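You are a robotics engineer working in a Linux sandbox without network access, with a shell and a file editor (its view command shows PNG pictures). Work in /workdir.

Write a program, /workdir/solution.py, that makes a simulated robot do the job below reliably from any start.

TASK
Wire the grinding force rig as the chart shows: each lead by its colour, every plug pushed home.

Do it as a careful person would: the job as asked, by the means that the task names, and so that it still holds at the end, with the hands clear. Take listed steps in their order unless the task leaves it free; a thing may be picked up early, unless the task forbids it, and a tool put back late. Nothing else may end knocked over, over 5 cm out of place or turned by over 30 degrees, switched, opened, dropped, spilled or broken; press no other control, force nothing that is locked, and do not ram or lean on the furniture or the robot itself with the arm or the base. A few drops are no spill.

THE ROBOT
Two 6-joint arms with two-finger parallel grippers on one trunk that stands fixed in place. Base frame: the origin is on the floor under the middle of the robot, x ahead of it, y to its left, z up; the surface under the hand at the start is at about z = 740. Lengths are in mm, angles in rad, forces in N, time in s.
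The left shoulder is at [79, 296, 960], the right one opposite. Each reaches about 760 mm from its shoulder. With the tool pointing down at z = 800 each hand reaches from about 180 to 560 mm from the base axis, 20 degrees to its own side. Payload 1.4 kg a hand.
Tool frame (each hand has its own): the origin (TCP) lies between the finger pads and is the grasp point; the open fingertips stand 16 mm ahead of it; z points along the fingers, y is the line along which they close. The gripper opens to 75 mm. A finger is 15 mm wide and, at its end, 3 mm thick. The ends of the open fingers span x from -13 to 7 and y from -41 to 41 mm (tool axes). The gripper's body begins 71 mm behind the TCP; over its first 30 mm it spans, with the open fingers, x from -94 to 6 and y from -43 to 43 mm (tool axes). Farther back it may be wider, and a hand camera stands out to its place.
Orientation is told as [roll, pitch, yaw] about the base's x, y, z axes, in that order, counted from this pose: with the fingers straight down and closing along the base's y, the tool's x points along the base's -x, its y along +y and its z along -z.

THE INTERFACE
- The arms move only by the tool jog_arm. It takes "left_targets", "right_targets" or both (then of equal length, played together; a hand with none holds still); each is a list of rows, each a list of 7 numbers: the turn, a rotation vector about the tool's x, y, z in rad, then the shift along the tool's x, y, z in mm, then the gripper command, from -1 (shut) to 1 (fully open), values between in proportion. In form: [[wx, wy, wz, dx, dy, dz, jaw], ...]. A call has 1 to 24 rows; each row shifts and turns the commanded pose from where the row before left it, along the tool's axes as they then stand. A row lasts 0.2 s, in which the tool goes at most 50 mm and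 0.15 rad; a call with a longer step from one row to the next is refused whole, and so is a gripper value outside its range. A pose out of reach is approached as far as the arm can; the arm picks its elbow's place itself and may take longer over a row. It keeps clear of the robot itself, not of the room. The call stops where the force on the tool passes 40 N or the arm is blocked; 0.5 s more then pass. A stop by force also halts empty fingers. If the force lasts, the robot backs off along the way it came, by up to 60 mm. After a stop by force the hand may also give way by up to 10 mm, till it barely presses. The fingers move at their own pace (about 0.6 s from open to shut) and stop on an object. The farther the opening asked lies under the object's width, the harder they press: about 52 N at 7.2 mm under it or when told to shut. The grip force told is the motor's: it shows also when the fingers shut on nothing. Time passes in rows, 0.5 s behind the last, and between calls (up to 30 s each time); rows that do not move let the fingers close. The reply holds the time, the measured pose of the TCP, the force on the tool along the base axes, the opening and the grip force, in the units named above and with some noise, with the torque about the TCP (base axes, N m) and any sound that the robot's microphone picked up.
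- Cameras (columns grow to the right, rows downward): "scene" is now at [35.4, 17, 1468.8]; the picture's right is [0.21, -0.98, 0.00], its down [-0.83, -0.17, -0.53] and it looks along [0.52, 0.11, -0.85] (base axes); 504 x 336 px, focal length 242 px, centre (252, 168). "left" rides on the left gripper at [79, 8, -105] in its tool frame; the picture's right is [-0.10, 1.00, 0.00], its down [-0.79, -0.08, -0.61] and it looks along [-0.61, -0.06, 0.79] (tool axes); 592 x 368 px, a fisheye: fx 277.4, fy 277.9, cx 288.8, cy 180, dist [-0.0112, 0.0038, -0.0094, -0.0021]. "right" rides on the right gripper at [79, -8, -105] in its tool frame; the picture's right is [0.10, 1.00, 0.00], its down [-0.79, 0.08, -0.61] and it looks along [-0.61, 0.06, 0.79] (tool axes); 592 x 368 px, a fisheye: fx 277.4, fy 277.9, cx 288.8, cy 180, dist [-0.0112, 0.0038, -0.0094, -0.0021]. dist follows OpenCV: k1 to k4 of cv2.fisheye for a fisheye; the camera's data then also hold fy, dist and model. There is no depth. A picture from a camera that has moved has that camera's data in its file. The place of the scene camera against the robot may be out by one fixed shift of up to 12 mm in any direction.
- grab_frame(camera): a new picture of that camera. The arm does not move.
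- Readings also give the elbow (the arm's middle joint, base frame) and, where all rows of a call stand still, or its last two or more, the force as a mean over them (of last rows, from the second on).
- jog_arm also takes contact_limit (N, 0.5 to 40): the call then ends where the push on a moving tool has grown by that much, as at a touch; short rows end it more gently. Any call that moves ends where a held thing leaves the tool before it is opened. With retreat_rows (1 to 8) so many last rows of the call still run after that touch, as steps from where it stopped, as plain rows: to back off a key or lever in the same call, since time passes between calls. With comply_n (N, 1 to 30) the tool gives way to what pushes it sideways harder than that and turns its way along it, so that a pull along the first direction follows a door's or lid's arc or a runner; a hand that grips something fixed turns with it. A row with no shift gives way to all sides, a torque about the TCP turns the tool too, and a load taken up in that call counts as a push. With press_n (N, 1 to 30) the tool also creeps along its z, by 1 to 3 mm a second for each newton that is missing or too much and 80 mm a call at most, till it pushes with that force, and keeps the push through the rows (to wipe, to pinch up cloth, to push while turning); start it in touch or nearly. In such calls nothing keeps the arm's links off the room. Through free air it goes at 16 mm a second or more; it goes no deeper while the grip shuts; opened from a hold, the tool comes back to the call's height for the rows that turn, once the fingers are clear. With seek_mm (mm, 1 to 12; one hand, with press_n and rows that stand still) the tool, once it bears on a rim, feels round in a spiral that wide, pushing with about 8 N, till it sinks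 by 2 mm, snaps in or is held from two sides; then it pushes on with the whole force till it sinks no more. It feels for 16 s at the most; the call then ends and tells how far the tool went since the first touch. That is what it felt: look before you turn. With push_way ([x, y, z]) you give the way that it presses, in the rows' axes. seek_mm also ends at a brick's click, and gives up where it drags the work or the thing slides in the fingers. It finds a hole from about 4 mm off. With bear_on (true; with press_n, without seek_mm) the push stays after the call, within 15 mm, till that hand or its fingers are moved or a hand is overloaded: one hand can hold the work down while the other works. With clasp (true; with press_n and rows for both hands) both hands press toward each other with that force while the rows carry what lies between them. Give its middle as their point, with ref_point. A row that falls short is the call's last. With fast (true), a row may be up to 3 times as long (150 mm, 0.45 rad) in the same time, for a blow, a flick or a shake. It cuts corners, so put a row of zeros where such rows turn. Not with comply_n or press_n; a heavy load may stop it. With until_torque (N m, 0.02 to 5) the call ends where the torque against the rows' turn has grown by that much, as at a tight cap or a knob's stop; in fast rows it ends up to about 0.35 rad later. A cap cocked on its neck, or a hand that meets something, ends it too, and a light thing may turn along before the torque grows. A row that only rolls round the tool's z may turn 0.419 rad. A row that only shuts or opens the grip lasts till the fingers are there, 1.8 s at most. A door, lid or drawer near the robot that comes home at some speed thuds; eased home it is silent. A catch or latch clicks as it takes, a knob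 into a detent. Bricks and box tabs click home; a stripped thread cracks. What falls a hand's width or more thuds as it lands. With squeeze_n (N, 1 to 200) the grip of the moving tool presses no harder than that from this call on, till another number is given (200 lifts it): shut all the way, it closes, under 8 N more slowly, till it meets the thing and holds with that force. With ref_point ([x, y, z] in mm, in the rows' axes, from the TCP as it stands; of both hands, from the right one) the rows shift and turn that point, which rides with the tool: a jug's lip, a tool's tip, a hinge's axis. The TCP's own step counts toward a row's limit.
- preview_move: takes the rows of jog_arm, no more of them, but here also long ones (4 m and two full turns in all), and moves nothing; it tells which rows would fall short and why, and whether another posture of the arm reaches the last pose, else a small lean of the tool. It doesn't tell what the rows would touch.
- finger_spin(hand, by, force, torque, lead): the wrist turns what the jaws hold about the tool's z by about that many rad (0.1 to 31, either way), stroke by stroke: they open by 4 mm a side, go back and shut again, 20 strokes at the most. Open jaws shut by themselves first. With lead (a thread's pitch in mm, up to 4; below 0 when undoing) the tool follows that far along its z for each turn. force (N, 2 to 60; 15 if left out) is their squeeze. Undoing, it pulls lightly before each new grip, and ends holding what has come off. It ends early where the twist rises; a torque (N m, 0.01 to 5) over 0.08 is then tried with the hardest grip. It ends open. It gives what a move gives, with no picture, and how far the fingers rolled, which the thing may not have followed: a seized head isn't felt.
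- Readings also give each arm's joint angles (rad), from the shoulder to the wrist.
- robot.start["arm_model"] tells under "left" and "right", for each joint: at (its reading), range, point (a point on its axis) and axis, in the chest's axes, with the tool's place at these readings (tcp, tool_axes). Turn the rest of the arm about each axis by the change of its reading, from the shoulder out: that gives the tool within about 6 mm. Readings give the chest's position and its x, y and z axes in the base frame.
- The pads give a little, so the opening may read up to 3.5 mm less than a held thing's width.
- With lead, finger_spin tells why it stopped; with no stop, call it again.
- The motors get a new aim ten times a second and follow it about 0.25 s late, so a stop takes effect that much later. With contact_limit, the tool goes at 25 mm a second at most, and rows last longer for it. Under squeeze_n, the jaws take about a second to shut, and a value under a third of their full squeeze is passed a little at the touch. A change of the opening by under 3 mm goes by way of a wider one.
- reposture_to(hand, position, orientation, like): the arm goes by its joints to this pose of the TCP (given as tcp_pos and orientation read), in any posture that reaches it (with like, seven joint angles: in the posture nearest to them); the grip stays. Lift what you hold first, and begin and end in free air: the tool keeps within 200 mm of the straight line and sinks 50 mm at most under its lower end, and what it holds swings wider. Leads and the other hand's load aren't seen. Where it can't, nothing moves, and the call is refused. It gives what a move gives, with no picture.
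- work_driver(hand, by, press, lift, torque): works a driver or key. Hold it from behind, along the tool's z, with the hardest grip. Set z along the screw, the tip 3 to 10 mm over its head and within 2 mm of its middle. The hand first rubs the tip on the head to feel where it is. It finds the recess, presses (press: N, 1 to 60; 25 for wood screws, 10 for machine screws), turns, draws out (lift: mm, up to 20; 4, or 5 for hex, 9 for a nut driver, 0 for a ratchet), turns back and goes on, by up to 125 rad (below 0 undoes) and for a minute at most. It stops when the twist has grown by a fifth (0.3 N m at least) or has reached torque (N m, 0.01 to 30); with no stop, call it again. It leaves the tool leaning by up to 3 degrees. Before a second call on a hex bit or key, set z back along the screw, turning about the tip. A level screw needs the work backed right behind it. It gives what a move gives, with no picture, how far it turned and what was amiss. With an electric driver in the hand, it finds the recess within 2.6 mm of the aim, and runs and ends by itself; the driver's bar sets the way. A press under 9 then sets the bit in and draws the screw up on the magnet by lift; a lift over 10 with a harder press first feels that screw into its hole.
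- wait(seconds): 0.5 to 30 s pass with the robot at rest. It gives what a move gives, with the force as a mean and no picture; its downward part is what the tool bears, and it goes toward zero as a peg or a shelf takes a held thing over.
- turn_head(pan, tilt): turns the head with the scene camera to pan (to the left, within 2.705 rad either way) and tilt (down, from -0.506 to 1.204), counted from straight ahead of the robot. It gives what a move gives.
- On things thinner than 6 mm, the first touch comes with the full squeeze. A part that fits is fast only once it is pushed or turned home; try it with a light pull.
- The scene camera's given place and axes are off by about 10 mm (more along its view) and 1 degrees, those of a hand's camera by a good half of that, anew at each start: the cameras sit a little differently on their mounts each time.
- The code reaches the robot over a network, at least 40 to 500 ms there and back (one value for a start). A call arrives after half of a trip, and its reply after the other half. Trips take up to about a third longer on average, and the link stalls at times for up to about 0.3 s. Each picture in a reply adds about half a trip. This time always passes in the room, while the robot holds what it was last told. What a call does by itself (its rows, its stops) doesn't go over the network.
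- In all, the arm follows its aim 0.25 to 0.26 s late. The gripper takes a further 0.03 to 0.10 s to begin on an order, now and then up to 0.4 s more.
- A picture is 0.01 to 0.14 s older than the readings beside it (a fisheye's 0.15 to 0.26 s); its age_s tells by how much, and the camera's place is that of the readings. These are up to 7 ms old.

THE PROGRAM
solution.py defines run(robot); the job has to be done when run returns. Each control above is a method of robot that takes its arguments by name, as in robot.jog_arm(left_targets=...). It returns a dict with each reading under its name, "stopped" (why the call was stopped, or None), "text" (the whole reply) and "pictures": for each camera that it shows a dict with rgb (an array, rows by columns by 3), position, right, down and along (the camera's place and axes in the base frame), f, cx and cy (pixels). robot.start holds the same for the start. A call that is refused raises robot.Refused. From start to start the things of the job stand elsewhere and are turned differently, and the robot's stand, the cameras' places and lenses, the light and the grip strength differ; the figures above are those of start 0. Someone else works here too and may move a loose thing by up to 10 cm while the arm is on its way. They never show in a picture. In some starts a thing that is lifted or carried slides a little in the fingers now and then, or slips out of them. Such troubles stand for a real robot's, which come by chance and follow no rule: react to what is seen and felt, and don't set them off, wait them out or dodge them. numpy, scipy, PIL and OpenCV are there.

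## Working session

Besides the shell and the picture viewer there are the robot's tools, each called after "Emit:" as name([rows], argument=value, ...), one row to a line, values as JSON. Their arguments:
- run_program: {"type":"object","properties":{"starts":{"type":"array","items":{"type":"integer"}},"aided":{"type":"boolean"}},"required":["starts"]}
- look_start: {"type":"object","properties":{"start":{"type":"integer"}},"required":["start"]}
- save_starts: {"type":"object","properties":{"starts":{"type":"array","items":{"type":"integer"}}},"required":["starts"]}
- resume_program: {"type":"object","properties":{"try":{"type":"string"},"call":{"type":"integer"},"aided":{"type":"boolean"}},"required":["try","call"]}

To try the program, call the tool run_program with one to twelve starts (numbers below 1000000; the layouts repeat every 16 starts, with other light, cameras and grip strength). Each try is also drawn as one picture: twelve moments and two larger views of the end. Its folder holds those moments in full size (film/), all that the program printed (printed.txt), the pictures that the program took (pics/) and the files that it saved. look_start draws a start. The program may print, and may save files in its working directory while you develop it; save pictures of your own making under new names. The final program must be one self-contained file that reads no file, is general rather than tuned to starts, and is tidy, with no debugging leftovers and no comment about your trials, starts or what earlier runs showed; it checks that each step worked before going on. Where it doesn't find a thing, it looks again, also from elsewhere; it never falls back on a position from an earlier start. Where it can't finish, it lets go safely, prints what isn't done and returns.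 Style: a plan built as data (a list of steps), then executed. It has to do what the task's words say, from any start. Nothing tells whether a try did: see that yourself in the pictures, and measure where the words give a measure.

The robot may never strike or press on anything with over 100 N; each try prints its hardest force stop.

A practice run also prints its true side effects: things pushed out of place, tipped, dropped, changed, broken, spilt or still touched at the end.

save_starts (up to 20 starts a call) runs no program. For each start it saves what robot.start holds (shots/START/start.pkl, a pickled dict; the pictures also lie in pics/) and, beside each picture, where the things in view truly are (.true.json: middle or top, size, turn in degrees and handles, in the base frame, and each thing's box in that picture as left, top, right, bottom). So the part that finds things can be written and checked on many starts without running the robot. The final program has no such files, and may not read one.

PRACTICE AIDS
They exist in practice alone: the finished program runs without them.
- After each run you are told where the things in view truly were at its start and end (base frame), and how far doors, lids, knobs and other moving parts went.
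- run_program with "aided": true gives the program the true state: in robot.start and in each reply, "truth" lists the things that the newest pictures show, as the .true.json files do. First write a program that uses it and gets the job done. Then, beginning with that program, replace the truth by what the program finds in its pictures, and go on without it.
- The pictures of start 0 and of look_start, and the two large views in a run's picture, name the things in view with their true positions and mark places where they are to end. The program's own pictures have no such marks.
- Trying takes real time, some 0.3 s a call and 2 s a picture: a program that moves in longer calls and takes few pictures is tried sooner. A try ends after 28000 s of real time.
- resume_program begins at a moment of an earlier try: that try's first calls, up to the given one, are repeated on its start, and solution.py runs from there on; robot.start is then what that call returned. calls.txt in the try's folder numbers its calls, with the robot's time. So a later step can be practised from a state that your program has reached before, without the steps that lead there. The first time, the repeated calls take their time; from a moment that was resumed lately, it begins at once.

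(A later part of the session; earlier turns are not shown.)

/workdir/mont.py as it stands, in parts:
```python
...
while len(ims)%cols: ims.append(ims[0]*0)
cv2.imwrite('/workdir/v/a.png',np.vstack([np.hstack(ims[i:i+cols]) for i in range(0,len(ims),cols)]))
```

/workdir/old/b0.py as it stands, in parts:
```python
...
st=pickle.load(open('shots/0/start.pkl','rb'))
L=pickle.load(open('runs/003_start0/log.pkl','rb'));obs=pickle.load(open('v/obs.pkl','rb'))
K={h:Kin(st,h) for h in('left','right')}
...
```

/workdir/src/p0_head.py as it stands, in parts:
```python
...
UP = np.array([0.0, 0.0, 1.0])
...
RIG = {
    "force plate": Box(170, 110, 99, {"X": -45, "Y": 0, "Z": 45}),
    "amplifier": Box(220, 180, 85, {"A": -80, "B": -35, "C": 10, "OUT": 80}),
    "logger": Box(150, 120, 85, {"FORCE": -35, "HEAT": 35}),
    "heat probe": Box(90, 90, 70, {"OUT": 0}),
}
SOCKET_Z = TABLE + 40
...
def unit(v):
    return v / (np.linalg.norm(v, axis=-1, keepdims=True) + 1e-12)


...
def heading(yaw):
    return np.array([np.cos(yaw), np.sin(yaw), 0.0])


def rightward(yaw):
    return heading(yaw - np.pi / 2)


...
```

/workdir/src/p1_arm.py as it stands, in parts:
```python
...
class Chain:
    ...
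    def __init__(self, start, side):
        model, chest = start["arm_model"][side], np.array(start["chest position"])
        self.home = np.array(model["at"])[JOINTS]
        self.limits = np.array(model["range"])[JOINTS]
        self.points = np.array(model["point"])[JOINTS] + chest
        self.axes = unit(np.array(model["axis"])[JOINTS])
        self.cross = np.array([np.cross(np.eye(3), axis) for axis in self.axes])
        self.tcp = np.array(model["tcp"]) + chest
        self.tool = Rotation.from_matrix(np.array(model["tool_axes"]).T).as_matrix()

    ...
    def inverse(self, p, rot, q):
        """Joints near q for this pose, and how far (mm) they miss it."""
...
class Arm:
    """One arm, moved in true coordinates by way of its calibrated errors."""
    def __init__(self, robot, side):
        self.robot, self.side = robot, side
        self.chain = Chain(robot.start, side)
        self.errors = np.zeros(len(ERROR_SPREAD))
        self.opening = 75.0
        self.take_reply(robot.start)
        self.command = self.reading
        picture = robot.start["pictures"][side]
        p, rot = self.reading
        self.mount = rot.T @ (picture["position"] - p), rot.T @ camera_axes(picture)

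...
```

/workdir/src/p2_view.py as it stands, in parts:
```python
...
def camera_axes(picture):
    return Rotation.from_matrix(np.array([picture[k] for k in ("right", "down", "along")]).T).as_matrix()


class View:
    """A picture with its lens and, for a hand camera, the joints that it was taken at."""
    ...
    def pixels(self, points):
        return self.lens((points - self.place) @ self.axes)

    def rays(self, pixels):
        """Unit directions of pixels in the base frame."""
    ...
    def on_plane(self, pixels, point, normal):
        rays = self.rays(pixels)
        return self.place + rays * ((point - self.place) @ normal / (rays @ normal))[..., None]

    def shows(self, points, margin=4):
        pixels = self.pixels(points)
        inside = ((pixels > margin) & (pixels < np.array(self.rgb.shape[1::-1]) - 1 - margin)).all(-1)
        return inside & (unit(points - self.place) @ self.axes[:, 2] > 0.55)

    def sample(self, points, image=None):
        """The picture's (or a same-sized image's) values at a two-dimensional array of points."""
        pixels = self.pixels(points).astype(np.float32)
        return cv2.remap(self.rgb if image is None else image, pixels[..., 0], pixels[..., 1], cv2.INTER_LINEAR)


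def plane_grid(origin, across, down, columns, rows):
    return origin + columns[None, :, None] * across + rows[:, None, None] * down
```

Emit:
run_program(starts=[0,1,2,3,4,5,6,7], aided=true)

```text
start 0: the program ran to its end; ended at 39 s after 26 calls; force stops 0; side effects: none; picture: runs/018_start0/film.png
truly, at the start (base frame, mm): red lead middle [459.0, 341.0, 742.0]; red plug middle [459.0, 546.0, 746.0], turned 0.0 degrees; red plug middle [459.0, 136.0, 746.0], turned 0.0 degrees; green lead middle [328.0, 187.0, 742.0]; green plug middle [307.0, 390.0, 746.0], turned 4.0 degrees; green plug middle [345.0, -16.0, 746.0], turned 6.0 degrees; blue lead middle [339.0, 290.0, 744.0]; blue plug middle [382.0, 482.0, 746.0], turned 0.0 degrees; blue plug middle [305.0, 99.0, 746.0], turned 6.0 degrees; white lead middle [439.0, -79.0, 750.0]; white plug middle [423.0, 65.0, 746.0], turned 6.0 degrees; white plug middle [454.0, -223.0, 747.0], turned 5.0 degrees; yellow lead middle [452.0, -172.0, 742.0]; yellow plug middle [447.0, -27.0, 746.0], turned 2.0 degrees; yellow plug middle [458.0, -317.0, 746.0], turned 2.0 degrees; amplifier middle [593.0, 143.0, 782.0], turned -86.0 degrees
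truly, at the end (base frame, mm): red lead middle [459.0, 341.0, 742.0]; red plug middle [459.0, 546.0, 746.0], turned 0.0 degrees; red plug middle [459.0, 136.0, 746.0], turned 0.0 degrees; green lead middle [328.0, 187.0, 742.0]; green plug middle [307.0, 390.0, 746.0], turned 4.0 degrees; green plug middle [345.0, -16.0, 746.0], turned 6.0 degrees; blue lead middle [339.0, 290.0, 744.0]; blue plug middle [382.0, 482.0, 746.0], turned 0.0 degrees; blue plug middle [305.0, 99.0, 746.0], turned 6.0 degrees; white lead middle [439.0, -79.0, 750.0]; white plug middle [423.0, 65.0, 746.0], turned 6.0 degrees; white plug middle [454.0, -223.0, 747.0], turned 5.0 degrees; yellow lead middle [452.0, -172.0, 742.0]; yellow plug middle [447.0, -27.0, 746.0], turned 2.0 degrees; yellow plug middle [458.0, -317.0, 746.0], turned 2.0 degrees
the right arm does not reach [430.  65. 915.]
the right arm does not reach [430. -27. 915.]

start 1: the program ran to its end; ended at 40 s after 28 calls; force stops 0; side effects: none; picture: runs/018_start1/film.png
truly, at the start (base frame, mm): red lead middle [427.0, 315.0, 742.0]; red plug middle [432.0, 519.0, 746.0], turned -1.0 degrees; red plug middle [422.0, 110.0, 746.0], turned -1.0 degrees; green lead middle [379.0, 282.0, 742.0]; green plug middle [395.0, 486.0, 746.0], turned -4.0 degrees; green plug middle [364.0, 77.0, 746.0], turned -4.0 degrees; blue lead middle [292.0, 309.0, 742.0]; blue plug middle [285.0, 514.0, 746.0], turned 2.0 degrees; blue plug middle [299.0, 104.0, 746.0], turned 2.0 degrees; white lead middle [438.0, -154.0, 742.0]; white plug middle [418.0, -11.0, 746.0], turned 8.0 degrees; white plug middle [459.0, -298.0, 746.0], turned 8.0 degrees; yellow lead middle [345.0, -163.0, 742.0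]; yellow plug middle [335.0, -19.0, 746.0], turned 4.0 degrees; yellow plug middle [355.0, -307.0, 746.0], turned 4.0 degrees; force plate middle [579.0, 374.0, 789.0], turned -110.0 degrees
truly, at the end (base frame, mm): red lead middle [427.0, 315.0, 742.0]; red plug middle [432.0, 519.0, 746.0], turned -1.0 degrees; red plug middle [422.0, 110.0, 746.0], turned -1.0 degrees; green lead middle [379.0, 282.0, 742.0]; green plug middle [395.0, 486.0, 746.0], turned -4.0 degrees; green plug middle [364.0, 77.0, 746.0], turned -4.0 degrees; blue lead middle [292.0, 309.0, 742.0]; blue plug middle [285.0, 514.0, 746.0], turned 2.0 degrees; blue plug middle [299.0, 104.0, 746.0], turned 2.0 degrees; white lead middle [438.0, -154.0, 742.0]; white plug middle [418.0, -11.0, 746.0], turned 8.0 degrees; white plug middle [459.0, -298.0, 746.0], turned 8.0 degrees; yellow lead middle [345.0, -163.0, 742.0]; yellow plug middle [335.0, -19.0, 746.0], turned 4.0 degrees; yellow plug middle [355.0, -307.0, 746.0], turned 4.0 degrees
the right arm does not reach [430. -11. 915.]

start 2: the program ran to its end; ended at 42 s after 26 calls; force stops 0; side effects: none; picture: runs/018_start2/film.png
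truly, at the start (base frame, mm): red lead middle [485.0, 125.0, 742.0]; red plug middle [510.0, 328.0, 746.0], turned -7.0 degrees; red plug middle [460.0, -78.0, 746.0], turned -7.0 degrees; green lead middle [432.0, 111.0, 742.0]; green plug middle [443.0, 316.0, 746.0], turned -3.0 degrees; green plug middle [421.0, -93.0, 746.0], turned -3.0 degrees; blue lead middle [348.0, 86.0, 742.0]; blue plug middle [326.0, 289.0, 746.0], turned 6.0 degrees; blue plug middle [369.0, -118.0, 746.0], turned 6.0 degrees; white lead middle [505.0, -380.0, 742.0]; white plug middle [537.0, -239.0, 746.0], turned -13.0 degrees; white plug middle [472.0, -521.0, 746.0], turned -13.0 degrees; yellow lead middle [399.0, -392.0, 742.0]; yellow plug middle [416.0, -248.0, 746.0], turned -7.0 degrees; yellow plug middle [381.0, -536.0, 746.0], turned -7.0 degrees; force plate middle [590.0, 169.0, 789.0], turned -80.0 degrees
truly, at the end (base frame, mm): red lead middle [485.0, 125.0, 742.0]; red plug middle [510.0, 328.0, 746.0], turned -7.0 degrees; red plug middle [460.0, -78.0, 746.0], turned -7.0 degrees; green lead middle [432.0, 111.0, 742.0]; green plug middle [443.0, 316.0, 746.0], turned -3.0 degrees; green plug middle [421.0, -93.0, 746.0], turned -3.0 degrees; blue lead middle [348.0, 86.0, 742.0]; blue plug middle [326.0, 289.0, 746.0], turned 6.0 degrees; blue plug middle [369.0, -118.0, 746.0], turned 6.0 degrees; white lead middle [505.0, -380.0, 742.0]; white plug middle [537.0, -239.0, 746.0], turned -13.0 degrees; white plug middle [472.0, -521.0, 746.0], turned -13.0 degrees; yellow lead middle [399.0, -392.0, 742.0]; yellow plug middle [416.0, -248.0, 746.0], turned -7.0 degrees; yellow plug middle [381.0, -536.0, 746.0], turned -7.0 degrees
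the left arm does not reach [430. -78. 915.]
the left arm does not reach [ 389. -118.  915.]

start 3: the program ran to its end; ended at 64 s after 30 calls; force stops 0; side effects: none; picture: runs/018_start3/film.png
truly, at the start (base frame, mm): red lead middle [442.0, 271.0, 742.0]; red plug middle [450.0, 476.0, 746.0], turned -2.0 degrees; red plug middle [434.0, 67.0, 746.0], turned -2.0 degrees; green lead middle [390.0, 301.0, 742.0]; green plug middle [404.0, 505.0, 746.0], turned -4.0 degrees; green plug middle [376.0, 97.0, 746.0], turned -4.0 degrees; blue lead middle [274.0, 222.0, 742.0]; blue plug middle [241.0, 424.0, 746.0], turned 9.0 degrees; blue plug middle [307.0, 20.0, 746.0], turned 9.0 degrees; white lead middle [339.0, -137.0, 746.0]; white plug middle [358.0, 6.0, 746.0], turned -8.0 degrees; white plug middle [319.0, -281.0, 746.0], turned -8.0 degrees; yellow lead middle [358.0, -255.0, 742.0]; yellow plug middle [356.0, -111.0, 746.0], turned 1.0 degrees; yellow plug middle [359.0, -400.0, 746.0], turned 1.0 degrees; force plate middle [559.0, 321.0, 789.0], turned -84.0 degrees
truly, at the end (base frame, mm): red lead middle [442.0, 271.0, 742.0]; red plug middle [450.0, 476.0, 746.0], turned -2.0 degrees; red plug middle [434.0, 67.0, 746.0], turned -2.0 degrees; green lead middle [390.0, 301.0, 742.0]; green plug middle [404.0, 505.0, 746.0], turned -4.0 degrees; green plug middle [376.0, 97.0, 746.0], turned -4.0 degrees; blue lead middle [274.0, 222.0, 742.0]; blue plug middle [241.0, 424.0, 746.0], turned 9.0 degrees; blue plug middle [307.0, 20.0, 746.0], turned 9.0 degrees; white lead middle [339.0, -137.0, 746.0]; white plug middle [358.0, 6.0, 746.0], turned -8.0 degrees; white plug middle [319.0, -281.0, 746.0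], turned -8.0 degrees; yellow lead middle [358.0, -255.0, 742.0]; yellow plug middle [356.0, -111.0, 746.0], turned 1.0 degrees; yellow plug middle [359.0, -400.0, 746.0], turned 1.0 degrees

start 4: the program ran to its end; ended at 42 s after 28 calls; force stops 0; side effects: none; picture: runs/018_start4/film.png
truly, at the start (base frame, mm): red lead middle [523.0, 335.0, 742.0]; red plug middle [565.0, 536.0, 746.0], turned -11.0 degrees; red plug middle [481.0, 135.0, 746.0], turned -12.0 degrees; green lead middle [419.0, 265.0, 742.0]; green plug middle [420.0, 469.0, 746.0], turned 0.0 degrees; green plug middle [418.0, 60.0, 746.0], turned 0.0 degrees; blue lead middle [354.0, 337.0, 742.0]; blue plug middle [392.0, 538.0, 746.0], turned -11.0 degrees; blue plug middle [315.0, 136.0, 746.0], turned -11.0 degrees; white lead middle [350.0, -122.0, 742.0]; white plug middle [343.0, 22.0, 746.0], turned 3.0 degrees; white plug middle [358.0, -267.0, 746.0], turned 3.0 degrees; yellow lead middle [385.0, -54.0, 742.0]; yellow plug middle [375.0, 90.0, 746.0], turned 4.0 degrees; yellow plug middle [394.0, -199.0, 746.0], turned 4.0 degrees; logger middle [576.0, -83.0, 782.0], turned -87.0 degrees
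truly, at the end (base frame, mm): red lead middle [523.0, 335.0, 742.0]; red plug middle [565.0, 536.0, 746.0], turned -11.0 degrees; red plug middle [481.0, 135.0, 746.0], turned -12.0 degrees; green lead middle [419.0, 265.0, 742.0]; green plug middle [420.0, 469.0, 746.0], turned 0.0 degrees; green plug middle [418.0, 60.0, 746.0], turned 0.0 degrees; blue lead middle [354.0, 337.0, 742.0]; blue plug middle [392.0, 538.0, 746.0], turned -11.0 degrees; blue plug middle [315.0, 136.0, 746.0], turned -11.0 degrees; white lead middle [350.0, -122.0, 742.0]; white plug middle [343.0, 22.0, 746.0], turned 3.0 degrees; white plug middle [358.0, -267.0, 746.0], turned 3.0 degrees; yellow lead middle [385.0, -54.0, 742.0]; yellow plug middle [375.0, 90.0, 746.0], turned 4.0 degrees; yellow plug middle [394.0, -199.0, 746.0], turned 4.0 degrees
the right arm does not reach [395.  90. 915.]

start 5: the program ran to its end; ended at 45 s after 28 calls; force stops 0; side effects: none; picture: runs/018_start5/film.png
truly, at the start (base frame, mm): red lead middle [469.0, 192.0, 742.0]; red plug middle [469.0, 396.0, 746.0], turned 0.0 degrees; red plug middle [469.0, -13.0, 746.0], turned 0.0 degrees; green lead middle [339.0, 17.0, 744.0]; green plug middle [296.0, 213.0, 747.0], turned 19.0 degrees; green plug middle [366.0, -184.0, 746.0], turned 11.0 degrees; blue lead middle [366.0, 200.0, 742.0]; blue plug middle [407.0, 397.0, 746.0], turned -10.0 degrees; blue plug middle [296.0, 9.0, 746.0], turned -20.0 degrees; white lead middle [496.0, -350.0, 742.0]; white plug middle [485.0, -205.0, 746.0], turned 5.0 degrees; white plug middle [508.0, -494.0, 746.0], turned 5.0 degrees; yellow lead middle [355.0, -251.0, 742.0]; yellow plug middle [320.0, -110.0,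 746.0], turned 14.0 degrees; yellow plug middle [389.0, -391.0, 746.0], turned 14.0 degrees; force plate middle [599.0, 230.0, 789.0], turned -82.0 degrees
truly, at the end (base frame, mm): red lead middle [469.0, 192.0, 742.0]; red plug middle [469.0, 396.0, 746.0], turned 0.0 degrees; red plug middle [469.0, -13.0, 746.0], turned 0.0 degrees; green lead middle [339.0, 17.0, 744.0]; green plug middle [296.0, 213.0, 747.0], turned 19.0 degrees; green plug middle [366.0, -184.0, 746.0], turned 11.0 degrees; blue lead middle [366.0, 200.0, 742.0]; blue plug middle [407.0, 397.0, 746.0], turned -10.0 degrees; blue plug middle [296.0, 9.0, 746.0], turned -20.0 degrees; white lead middle [496.0, -350.0, 742.0]; white plug middle [485.0, -205.0, 746.0], turned 5.0 degrees; white plug middle [508.0, -494.0, 746.0], turned 5.0 degrees; yellow lead middle [355.0, -251.0, 742.0]; yellow plug middle [320.0, -110.0, 746.0], turned 14.0 degrees; yellow plug middle [389.0, -391.0, 746.0], turned 14.0 degrees
the left arm does not reach [430. -13. 915.]

start 6: the program ran to its end; ended at 54 s after 34 calls; force stops 0; side effects: none; picture: runs/018_start6/film.png
truly, at the start (base frame, mm): red lead middle [431.0, 126.0, 742.0]; red plug middle [437.0, 331.0, 746.0], turned -2.0 degrees; red plug middle [425.0, -78.0, 746.0], turned -2.0 degrees; green lead middle [302.0, 29.0, 743.0]; green plug middle [360.0, 222.0, 749.0], turned 18.0 degrees; green plug middle [244.0, -163.0, 746.0], turned -17.0 degrees; blue lead middle [340.0, 201.0, 743.0]; blue plug middle [382.0, 395.0, 746.0], turned -7.0 degrees; blue plug middle [345.0, 14.0, 747.0], turned 17.0 degrees; white lead middle [416.0, -351.0, 742.0]; white plug middle [418.0, -207.0, 746.0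], turned 0.0 degrees; white plug middle [414.0, -496.0, 746.0], turned -1.0 degrees; yellow lead middle [419.0, -356.0, 744.0]; yellow plug middle [367.0, -220.0, 746.0], turned 16.0 degrees; yellow plug middle [477.0, -490.0, 746.0], turned 21.0 degrees; logger middle [505.0, -238.0, 782.0], turned -91.0 degrees
truly, at the end (base frame, mm): red lead middle [431.0, 126.0, 742.0]; red plug middle [437.0, 331.0, 746.0], turned -2.0 degrees; red plug middle [425.0, -78.0, 746.0], turned -2.0 degrees; green lead middle [302.0, 29.0, 743.0]; green plug middle [360.0, 222.0, 749.0], turned 18.0 degrees; green plug middle [244.0, -163.0, 746.0], turned -17.0 degrees; blue lead middle [340.0, 201.0, 743.0]; blue plug middle [382.0, 395.0, 746.0], turned -7.0 degrees; blue plug middle [345.0, 14.0, 747.0], turned 17.0 degrees; white lead middle [416.0, -351.0, 742.0]; white plug middle [418.0, -207.0, 746.0], turned 0.0 degrees; white plug middle [414.0, -496.0, 746.0], turned -1.0 degrees; yellow lead middle [419.0, -356.0, 744.0]; yellow plug middle [367.0, -220.0, 746.0], turned 16.0 degrees; yellow plug middle [477.0, -490.0, 746.0], turned 21.0 degrees; heat probe middle [496.0, -395.0, 804.0], turned -86.0 degrees
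the left arm does not reach [430. -78. 915.]

start 7: the program ran to its end; ended at 41 s after 26 calls; force stops 0; side effects: none; picture: runs/018_start7/film.png
truly, at the start (base frame, mm): red lead middle [463.0, 225.0, 742.0]; red plug middle [470.0, 430.0, 746.0], turned -2.0 degrees; red plug middle [455.0, 20.0, 746.0], turned -2.0 degrees; green lead middle [421.0, 200.0, 742.0]; green plug middle [421.0, 405.0, 746.0], turned 0.0 degrees; green plug middle [421.0, -5.0, 746.0], turned 0.0 degrees; blue lead middle [373.0, 102.0, 742.0]; blue plug middle [384.0, 306.0, 746.0], turned -3.0 degrees; blue plug middle [363.0, -103.0, 746.0], turned -3.0 degrees; white lead middle [485.0, -306.0, 742.0]; white plug middle [470.0, -162.0, 746.0], turned 6.0 degrees; white plug middle [500.0, -450.0, 746.0], turned 6.0 degrees; yellow lead middle [434.0, -244.0, 742.0]; yellow plug middle [424.0, -99.0, 746.0], turned 4.0 degrees; yellow plug middle [444.0, -388.0, 746.0], turned 4.0 degrees; logger middle [575.0, -179.0, 782.0], turned -91.0 degrees
truly, at the end (base frame, mm): red lead middle [463.0, 225.0, 742.0]; red plug middle [470.0, 430.0, 746.0], turned -2.0 degrees; red plug middle [455.0, 20.0, 746.0], turned -2.0 degrees; green lead middle [421.0, 200.0, 742.0]; green plug middle [421.0, 405.0, 746.0], turned 0.0 degrees; green plug middle [421.0, -5.0, 746.0], turned 0.0 degrees; blue lead middle [373.0, 102.0, 742.0]; blue plug middle [384.0, 306.0, 746.0], turned -3.0 degrees; blue plug middle [363.0, -103.0, 746.0], turned -3.0 degrees; white lead middle [485.0, -306.0, 742.0]; white plug middle [470.0, -162.0, 746.0], turned 6.0 degrees; white plug middle [500.0, -450.0, 746.0], turned 6.0 degrees; yellow lead middle [434.0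, -244.0, 742.0]; yellow plug middle [424.0, -99.0, 746.0], turned 4.0 degrees; yellow plug middle [444.0, -388.0, 746.0], turned 4.0 degrees
the left arm does not reach [430.  20. 915.]
the left arm does not reach [ 383. -103.  915.]
```

```bash
cd /workdir; ls src runs | tr '\n' ' '; cat > dev.py <<'E'
import sys,glob,json,pickle,os,re,time
sys.path.insert(0,'/workdir')
import numpy as np,cv2
np.set_printoptions(precision=2,suppress=True,linewidth=200)
for _f in sorted(glob.glob('/workdir/src/p*.py')): exec(compile(open(_f).read(),_f,'exec'))
def loadpic(f):
    p=json.load(open(f[:-4]+'.json')); p['rgb']=cv2.imread(f)[:,:,::-1].copy()
    for k in('position','right','down','along'): p[k]=np.array(p[k])
    return p
class Fake: pass
def load(run):
    """arms and all views of a run"""
    d=f'/workdir/runs/{run}'
    log,st=pickle.load(open(d+'/log.pkl','rb'))
    st=dict(st); st['pictures']={c:loadpic(f'{d}/pics/000_{c}.png') for c in('left','right','scene')}
    rb=Fake(); rb.start=st; arms={s:Arm(rb,s) for s in('left','right')}
    fs=[f for f in sorted(glob.glob(d+'/pics/*.png'),key=lambda f:int(os.path.basename(f).split('_')[0])) if not os.path.basename(f).startswith('000_')]
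    views=[]
    for f,l in zip(fs,log):
        p=loadpic(f); c=l[0]
        if c=='scene': v=View(p)
        else:
            a=arms[c]; rot=camera_axes(p)@a.mount[1].T
            v=View(p,a,a.chain.inverse(p['position']-rot@a.mount[0],rot,a.chain.home)[0])
        v.tag=l[2]; v.truth=l[1]; v.file=f; v.cam=c; views.append(v)
    return arms,views
def sheet(ims,cols,name='a',sc=1):
    H=max(i.shape[0] for i in ims);W=max(i.shape[1] for i in ims);o=[]
    for i in ims:
        i=np.clip(i,0,255).astype(np.uint8)
        if i.ndim==2: i=np.dstack([i]*3)
        t=np.zeros((H,W,3),np.uint8); t[:i.shape[0],:i.shape[1]]=i; o.append(t)
    while len(o)%cols: o.append(o[0]*0)
    m=np.vstack([np.hstack(o[i:i+cols]) for i in range(0,len(o),cols)])
    if sc!=1: m=cv2.resize(m,None,fx=sc,fy=sc,interpolation=cv2.INTER_AREA if sc<1 else cv2.INTER_CUBIC)
    cv2.imwrite(f'/workdir/v/{name}.png',m[:,:,::-1])
def up(v): return np.ascontiguousarray(v.rgb[::-1,::-1] if v.arm else v.rgb).astype(np.uint8)
def txt(im,s,xy=(2,12),c=(255,255,0),sz=.4): cv2.putText(im,str(s),(int(xy[0]),int(xy[1])),0,sz,c,1,cv2.LINE_AA); return im
E
python3 - <<'E'
from dev import *
ims=[]
for s in (0,3,4,7):
    arms,V=load(f'018_start{s}')
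    ims+=[up(v) for v in V if v.tag=='wide']
    print([v.tag for v in V])
sheet(ims,4,sc=.8)
E
```

```text
runs: 002_start0 003_start0 004_start0 005_start0 006_start0 007_start0 008_start0 009_start0 010_start0 011_start0 012_start0 013_start0 014_start0 015_start0 016_start1 016_start2 016_start3 016_start4 016_start5 016_start6 016_start7 016_start8 018_start0 018_start1 018_start2 018_start3 018_start4 018_start5 018_start6 018_start7  src: e_collect.py p0_head.py p1_arm.py p2_view.py ['scene', 'wide', 'wide', 'top', 'top', 'top', 'top', 'wide', 'wide', 'top', 'top']
['scene', 'wide', 'wide', 'top', 'top', 'top', 'top', 'wide', 'wide', 'top', 'top', 'top', 'top']
['scene', 'wide', 'wide', 'top', 'top', 'top', 'top', 'wide', 'wide', 'top', 'top', 'top']
['scene', 'wide', 'wide', 'top', 'top', 'wide', 'wide', 'top', 'top', 'top', 'top']
```

View /workdir/v/a.png

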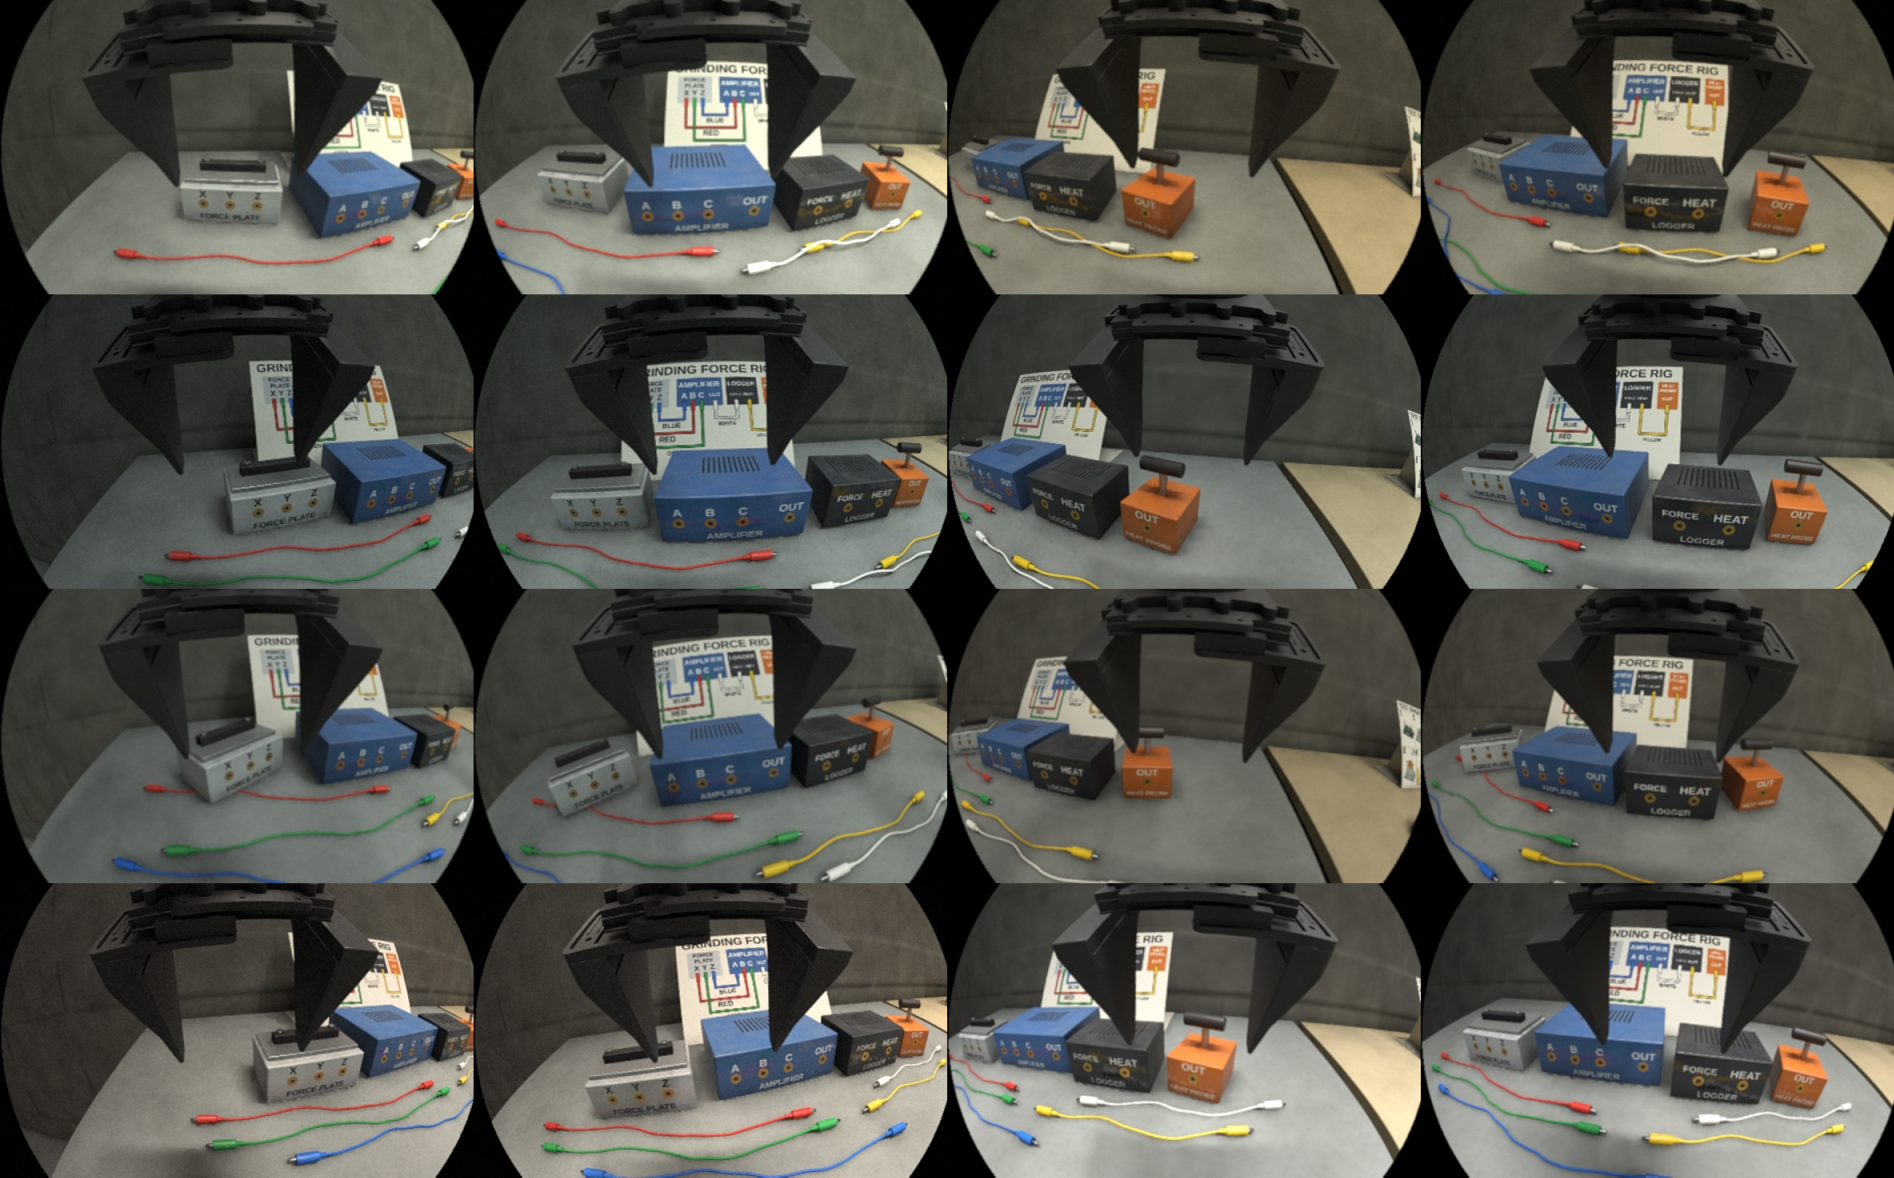

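```bash
cd /workdir; cat > src/p3_rings.py <<'E'

# ---------------------------------------------------------------- finding sockets

Ring = namedtuple("Ring", "pixel device")
CIRCLE = np.linspace(0, 2 * np.pi, 12, endpoint=False)


def ring_colours(view, centres, yaw, scale=1.0):
    """Colours of the hole, the brass and the panel round each centre, on an upright panel facing yaw."""
    spokes = np.cos(CIRCLE)[:, None] * rightward(yaw) + np.sin(CIRCLE)[:, None] * UP
    radii = np.array([0.7, 1.8, 5.5, 6.5, 7.5, 10.8, 12.0]) * scale
    colours = view.sample(centres[:, None] + (radii[:, None, None] * spokes).reshape(-1, 3))
    colours = colours.reshape(len(centres), len(radii), len(CIRCLE), 3) + 4
    return colours[:, :2].mean((1, 2)), colours[:, 2:5].mean(1), colours[:, 5:].mean(1)


def brassiness(colour):
    red, green, blue = np.moveaxis(colour, -1, 0)
    return np.minimum(red, 2.6 * green - 0.8 * red) - blue


def ring_score(hole, brass, panel):
    """High for a dark hole in a whole, even ring of brass that stands out from its panel."""
    level = brass[..., 0].mean(1)
    whole = np.sort(brassiness(brass), 1)[:, :4].mean(1) / level
    dark = (np.sort(brass[..., 0], 1)[:, :4].mean(1) - hole[:, 0]) / level
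    apart = np.median(brassiness(brass) - brassiness(panel), 1) / level
    return np.minimum(np.minimum(whole, 1.3 * dark), 1.3 * apart)


def device_of(panel, brass):
    """Which device a panel's colour belongs to."""
    red, _, blue = np.median(panel, 0)
    if red > 2.2 * blue:
        return "heat probe"
    if blue > 1.5 * red:
        return "amplifier"
    return "force plate" if blue > 0.68 * brass[:, 0].mean() else "logger"


def ring_middle(view, point, yaw):
    """Pixel of the exact middle of the ring seen about at a point: where it is most symmetric."""
    steps = np.arange(-14, 14.01, 0.5)
    patch = view.sample(plane_grid(point, rightward(yaw), -UP, steps, steps))
    patch = cv2.GaussianBlur(np.dstack([patch[..., 0], 1.5 * brassiness(patch)]), (0, 0), 1.0)
    y, x = np.mgrid[-19:20, -19:20]
    inside = np.hypot(x, y) <= 19

    def lopsided(shift):
        part = [cv2.getRectSubPix(patch[..., c], (39, 39), (28 + shift[0], 28 + shift[1])) for c in (0, 1)]
        part = np.dstack(part)
        return ((part - part[::-1, ::-1])[inside] ** 2).mean()

    shift = minimize(lopsided, [0, 0], method="Nelder-Mead", bounds=[(-5, 5)] * 2,
                     options={"initial_simplex": [[0, 0], [1, 0], [0, 1]], "xatol": 0.03, "fatol": 1e9}).x / 2
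    return view.pixels(point + shift[0] * rightward(yaw) - shift[1] * UP)


def find_rings(view):
    """Every free socket that a hand camera's picture shows."""
    red = np.log(view.rgb[..., 0] + 12)
    spots = []
    for size in (1.3, 2.2, 3.6):
        dip = cv2.GaussianBlur(red, (0, 0), 2 * size) - cv2.GaussianBlur(red, (0, 0), size)
        spots.append(np.argwhere((dip > 0.025) & (dip == cv2.dilate(dip, np.ones((5, 5)))))[:, ::-1])
    spots = np.vstack(spots).astype(float)
    spots = spots[view.rays(spots)[:, 2] < -0.1]
    centres = view.on_plane(spots, SOCKET_Z * UP, UP)
    centres = centres[np.linalg.norm(centres - view.place, axis=1) < 480]
    if not len(centres):
        return []
    tries = [(yaw, scale) for yaw in (-0.4, 0.0, 0.4) for scale in (0.86, 1.0, 1.16)]
    scores = np.array([ring_score(*ring_colours(view, centres, *t)) for t in tries])
    rings, taken = [], []
    for k in np.argsort(-scores.max(0)):
        yaw, scale = tries[scores[:, k].argmax()]
        if scores[:, k].max() < 0.2:
            break
        if any(np.linalg.norm(unit(centres[k] - view.place) - other) < 0.03 for other in taken):
            continue
        taken.append(unit(centres[k] - view.place))
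        point = view.place + (centres[k] - view.place) / scale
        _, brass, panel = ring_colours(view, point[None], yaw)
        rings.append(Ring(ring_middle(view, point, yaw), device_of(panel[0], brass[0])))
        DBG.append((scores[:, k].max(), point, yaw, np.median(panel[0], 0), brass[0].mean(0)))
    return rings

DBG=[]
E
cat > t_r.py <<'E'
from dev import *
ims=[];t=time.time();n=0
for s in range(8):
    arms,V=load(f'018_start{s}')
    for v in V:
        if v.tag in('wide',):
            DBG.clear();R=find_rings(v);n+=1
            for r,(sc,P,yaw,pan,br) in zip(R,DBG):
                Q=v.on_plane(r.pixel,P,heading(yaw));st=np.arange(-14,14,.45)
                im=np.clip(v.sample(plane_grid(Q,rightward(yaw),-UP,st,st))*1.4,0,255).astype(np.uint8)
                txt(im,f'{sc:.2f} {r.device[0]}',(0,9),sz=.35);txt(im,f'{pan[2]/pan[0]:.1f} {pan[2]/br[0]:.2f}',(0,60),sz=.33)
                ims.append((r.device,sc,im))
print(len(ims),(time.time()-t)/n)
ims.sort(key=lambda x:(x[0],x[1]))
sheet([i[2] for i in ims],28)
E
python3 t_r.py
```

```text
171 0.10709615796804428
```

View /workdir/v/a.png

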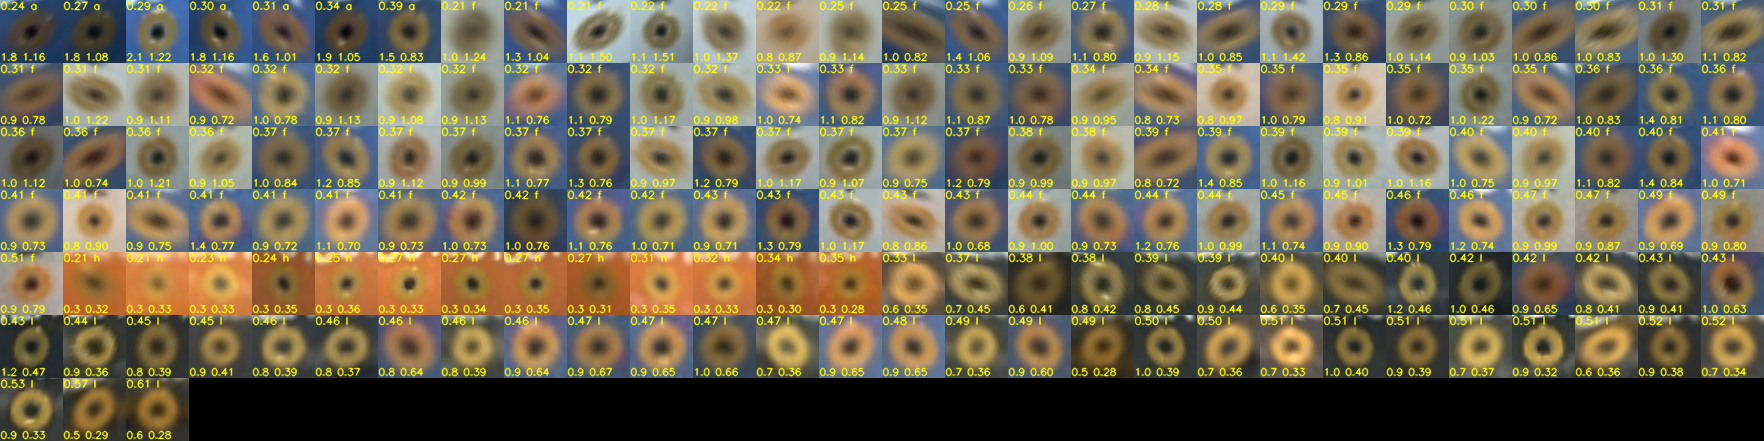

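```bash
cd /workdir; python3 - <<'E'
s=open('src/p3_rings.py').read()
s=s.replace('''def device_of(panel, brass):
    """Which device a panel's colour belongs to."""
    red, _, blue = np.median(panel, 0)
    if red > 2.2 * blue:
        return "heat probe"
    if blue > 1.5 * red:
        return "amplifier"
    return "force plate" if blue > 0.68 * brass[:, 0].mean() else "logger"
''','''def device_of(view, point, yaw):
    """Which device a ring belongs to, by the colour of the panel beside it."""
    beside = plane_grid(point, rightward(yaw), -UP, np.array([-22, -19, -16, 16, 19, 22]), np.arange(-4, 13, 4))
    red, _, blue = np.median(view.sample(beside), (0, 1)) + 4
    brass = ring_colours(view, point[None], yaw)[1][..., 0].mean()
    DBG.append((blue/red, blue/brass))
    if red > 2.0 * blue:
        return "heat probe"
    if blue > 1.55 * red:
        return "amplifier"
    return "force plate" if blue > 0.72 * brass else "logger"
''')
s=s[:s.index("    tries = [(yaw")]+'''    yaws = (-0.4, 0.0, 0.4)
    scores = np.array([np.max([ring_score(*ring_colours(view, centres, yaw, scale)) for scale in (0.86, 1, 1.16)], 0)
                       for yaw in yaws])
    rings, taken = [], []
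    for k in np.argsort(-scores.max(0)):
        if scores[:, k].max() < 0.17:
            break
        if all(np.linalg.norm(centres[k] - other) > 22 for other in taken):
            yaw = yaws[scores[:, k].argmax()]
            taken.append(centres[k])
            rings.append(Ring(ring_middle(view, centres[k], yaw), device_of(view, centres[k], yaw)))
            DBG[-1] += (scores[:, k].max(), centres[k])
    return rings

DBG=[]
'''
open('src/p3_rings.py','w').write(s)
E
cat > t_r.py <<'E'
from dev import *
ims=[];t=time.time();n=0;F=[];sil=[]
for s in range(8):
    arms,V=load(f'018_start{s}')
    for v in V:
        if v.tag in('wide',):
            DBG.clear();R=find_rings(v);n+=1;yaw=0
            for r,(a,b,sc,P) in zip(R,DBG):
                Q=v.on_plane(r.pixel,P,heading(yaw));st=np.arange(-14,14,.45)
                im=np.clip(v.sample(plane_grid(Q,rightward(yaw),-UP,st,st))*1.4,0,255).astype(np.uint8)
                txt(im,f'{sc:.2f} {r.device[0]}',(0,9),sz=.35);txt(im,f'{a:.1f} {b:.2f}',(0,60),sz=.33)
                ims.append((r.device,sc,im));F.append((r.device,a,b))
    for c in arms:
        g=np.max([v.rgb for v in V if v.cam==c],0)
        sil.append(cv2.resize(g[100:190,190:400],None,fx=2.1,fy=2.1,interpolation=cv2.INTER_CUBIC))
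for d in RIG:
    f=np.array([x[1:] for x in F if x[0]==d]);print(d,len(f),f.min(0),f.max(0))
ims.sort(key=lambda x:(x[0],x[1]))
sheet([i[2] for i in ims],28);sheet(sil,4,'b')
a=cv2.imread('v/a.png');b=cv2.imread('v/b.png');cv2.imwrite('v/a.png',np.vstack([a,b[:,:a.shape[1]]]))
E
python3 t_r.py
```

```text
force plate 58 [0.85 0.76] [1.54 1.5 ]
amplifier 66 [1.55 0.73] [2.64 1.41]
logger 36 [0.65 0.27] [1.4  0.64]
heat probe 13 [0.26 0.27] [0.36 0.37]
```

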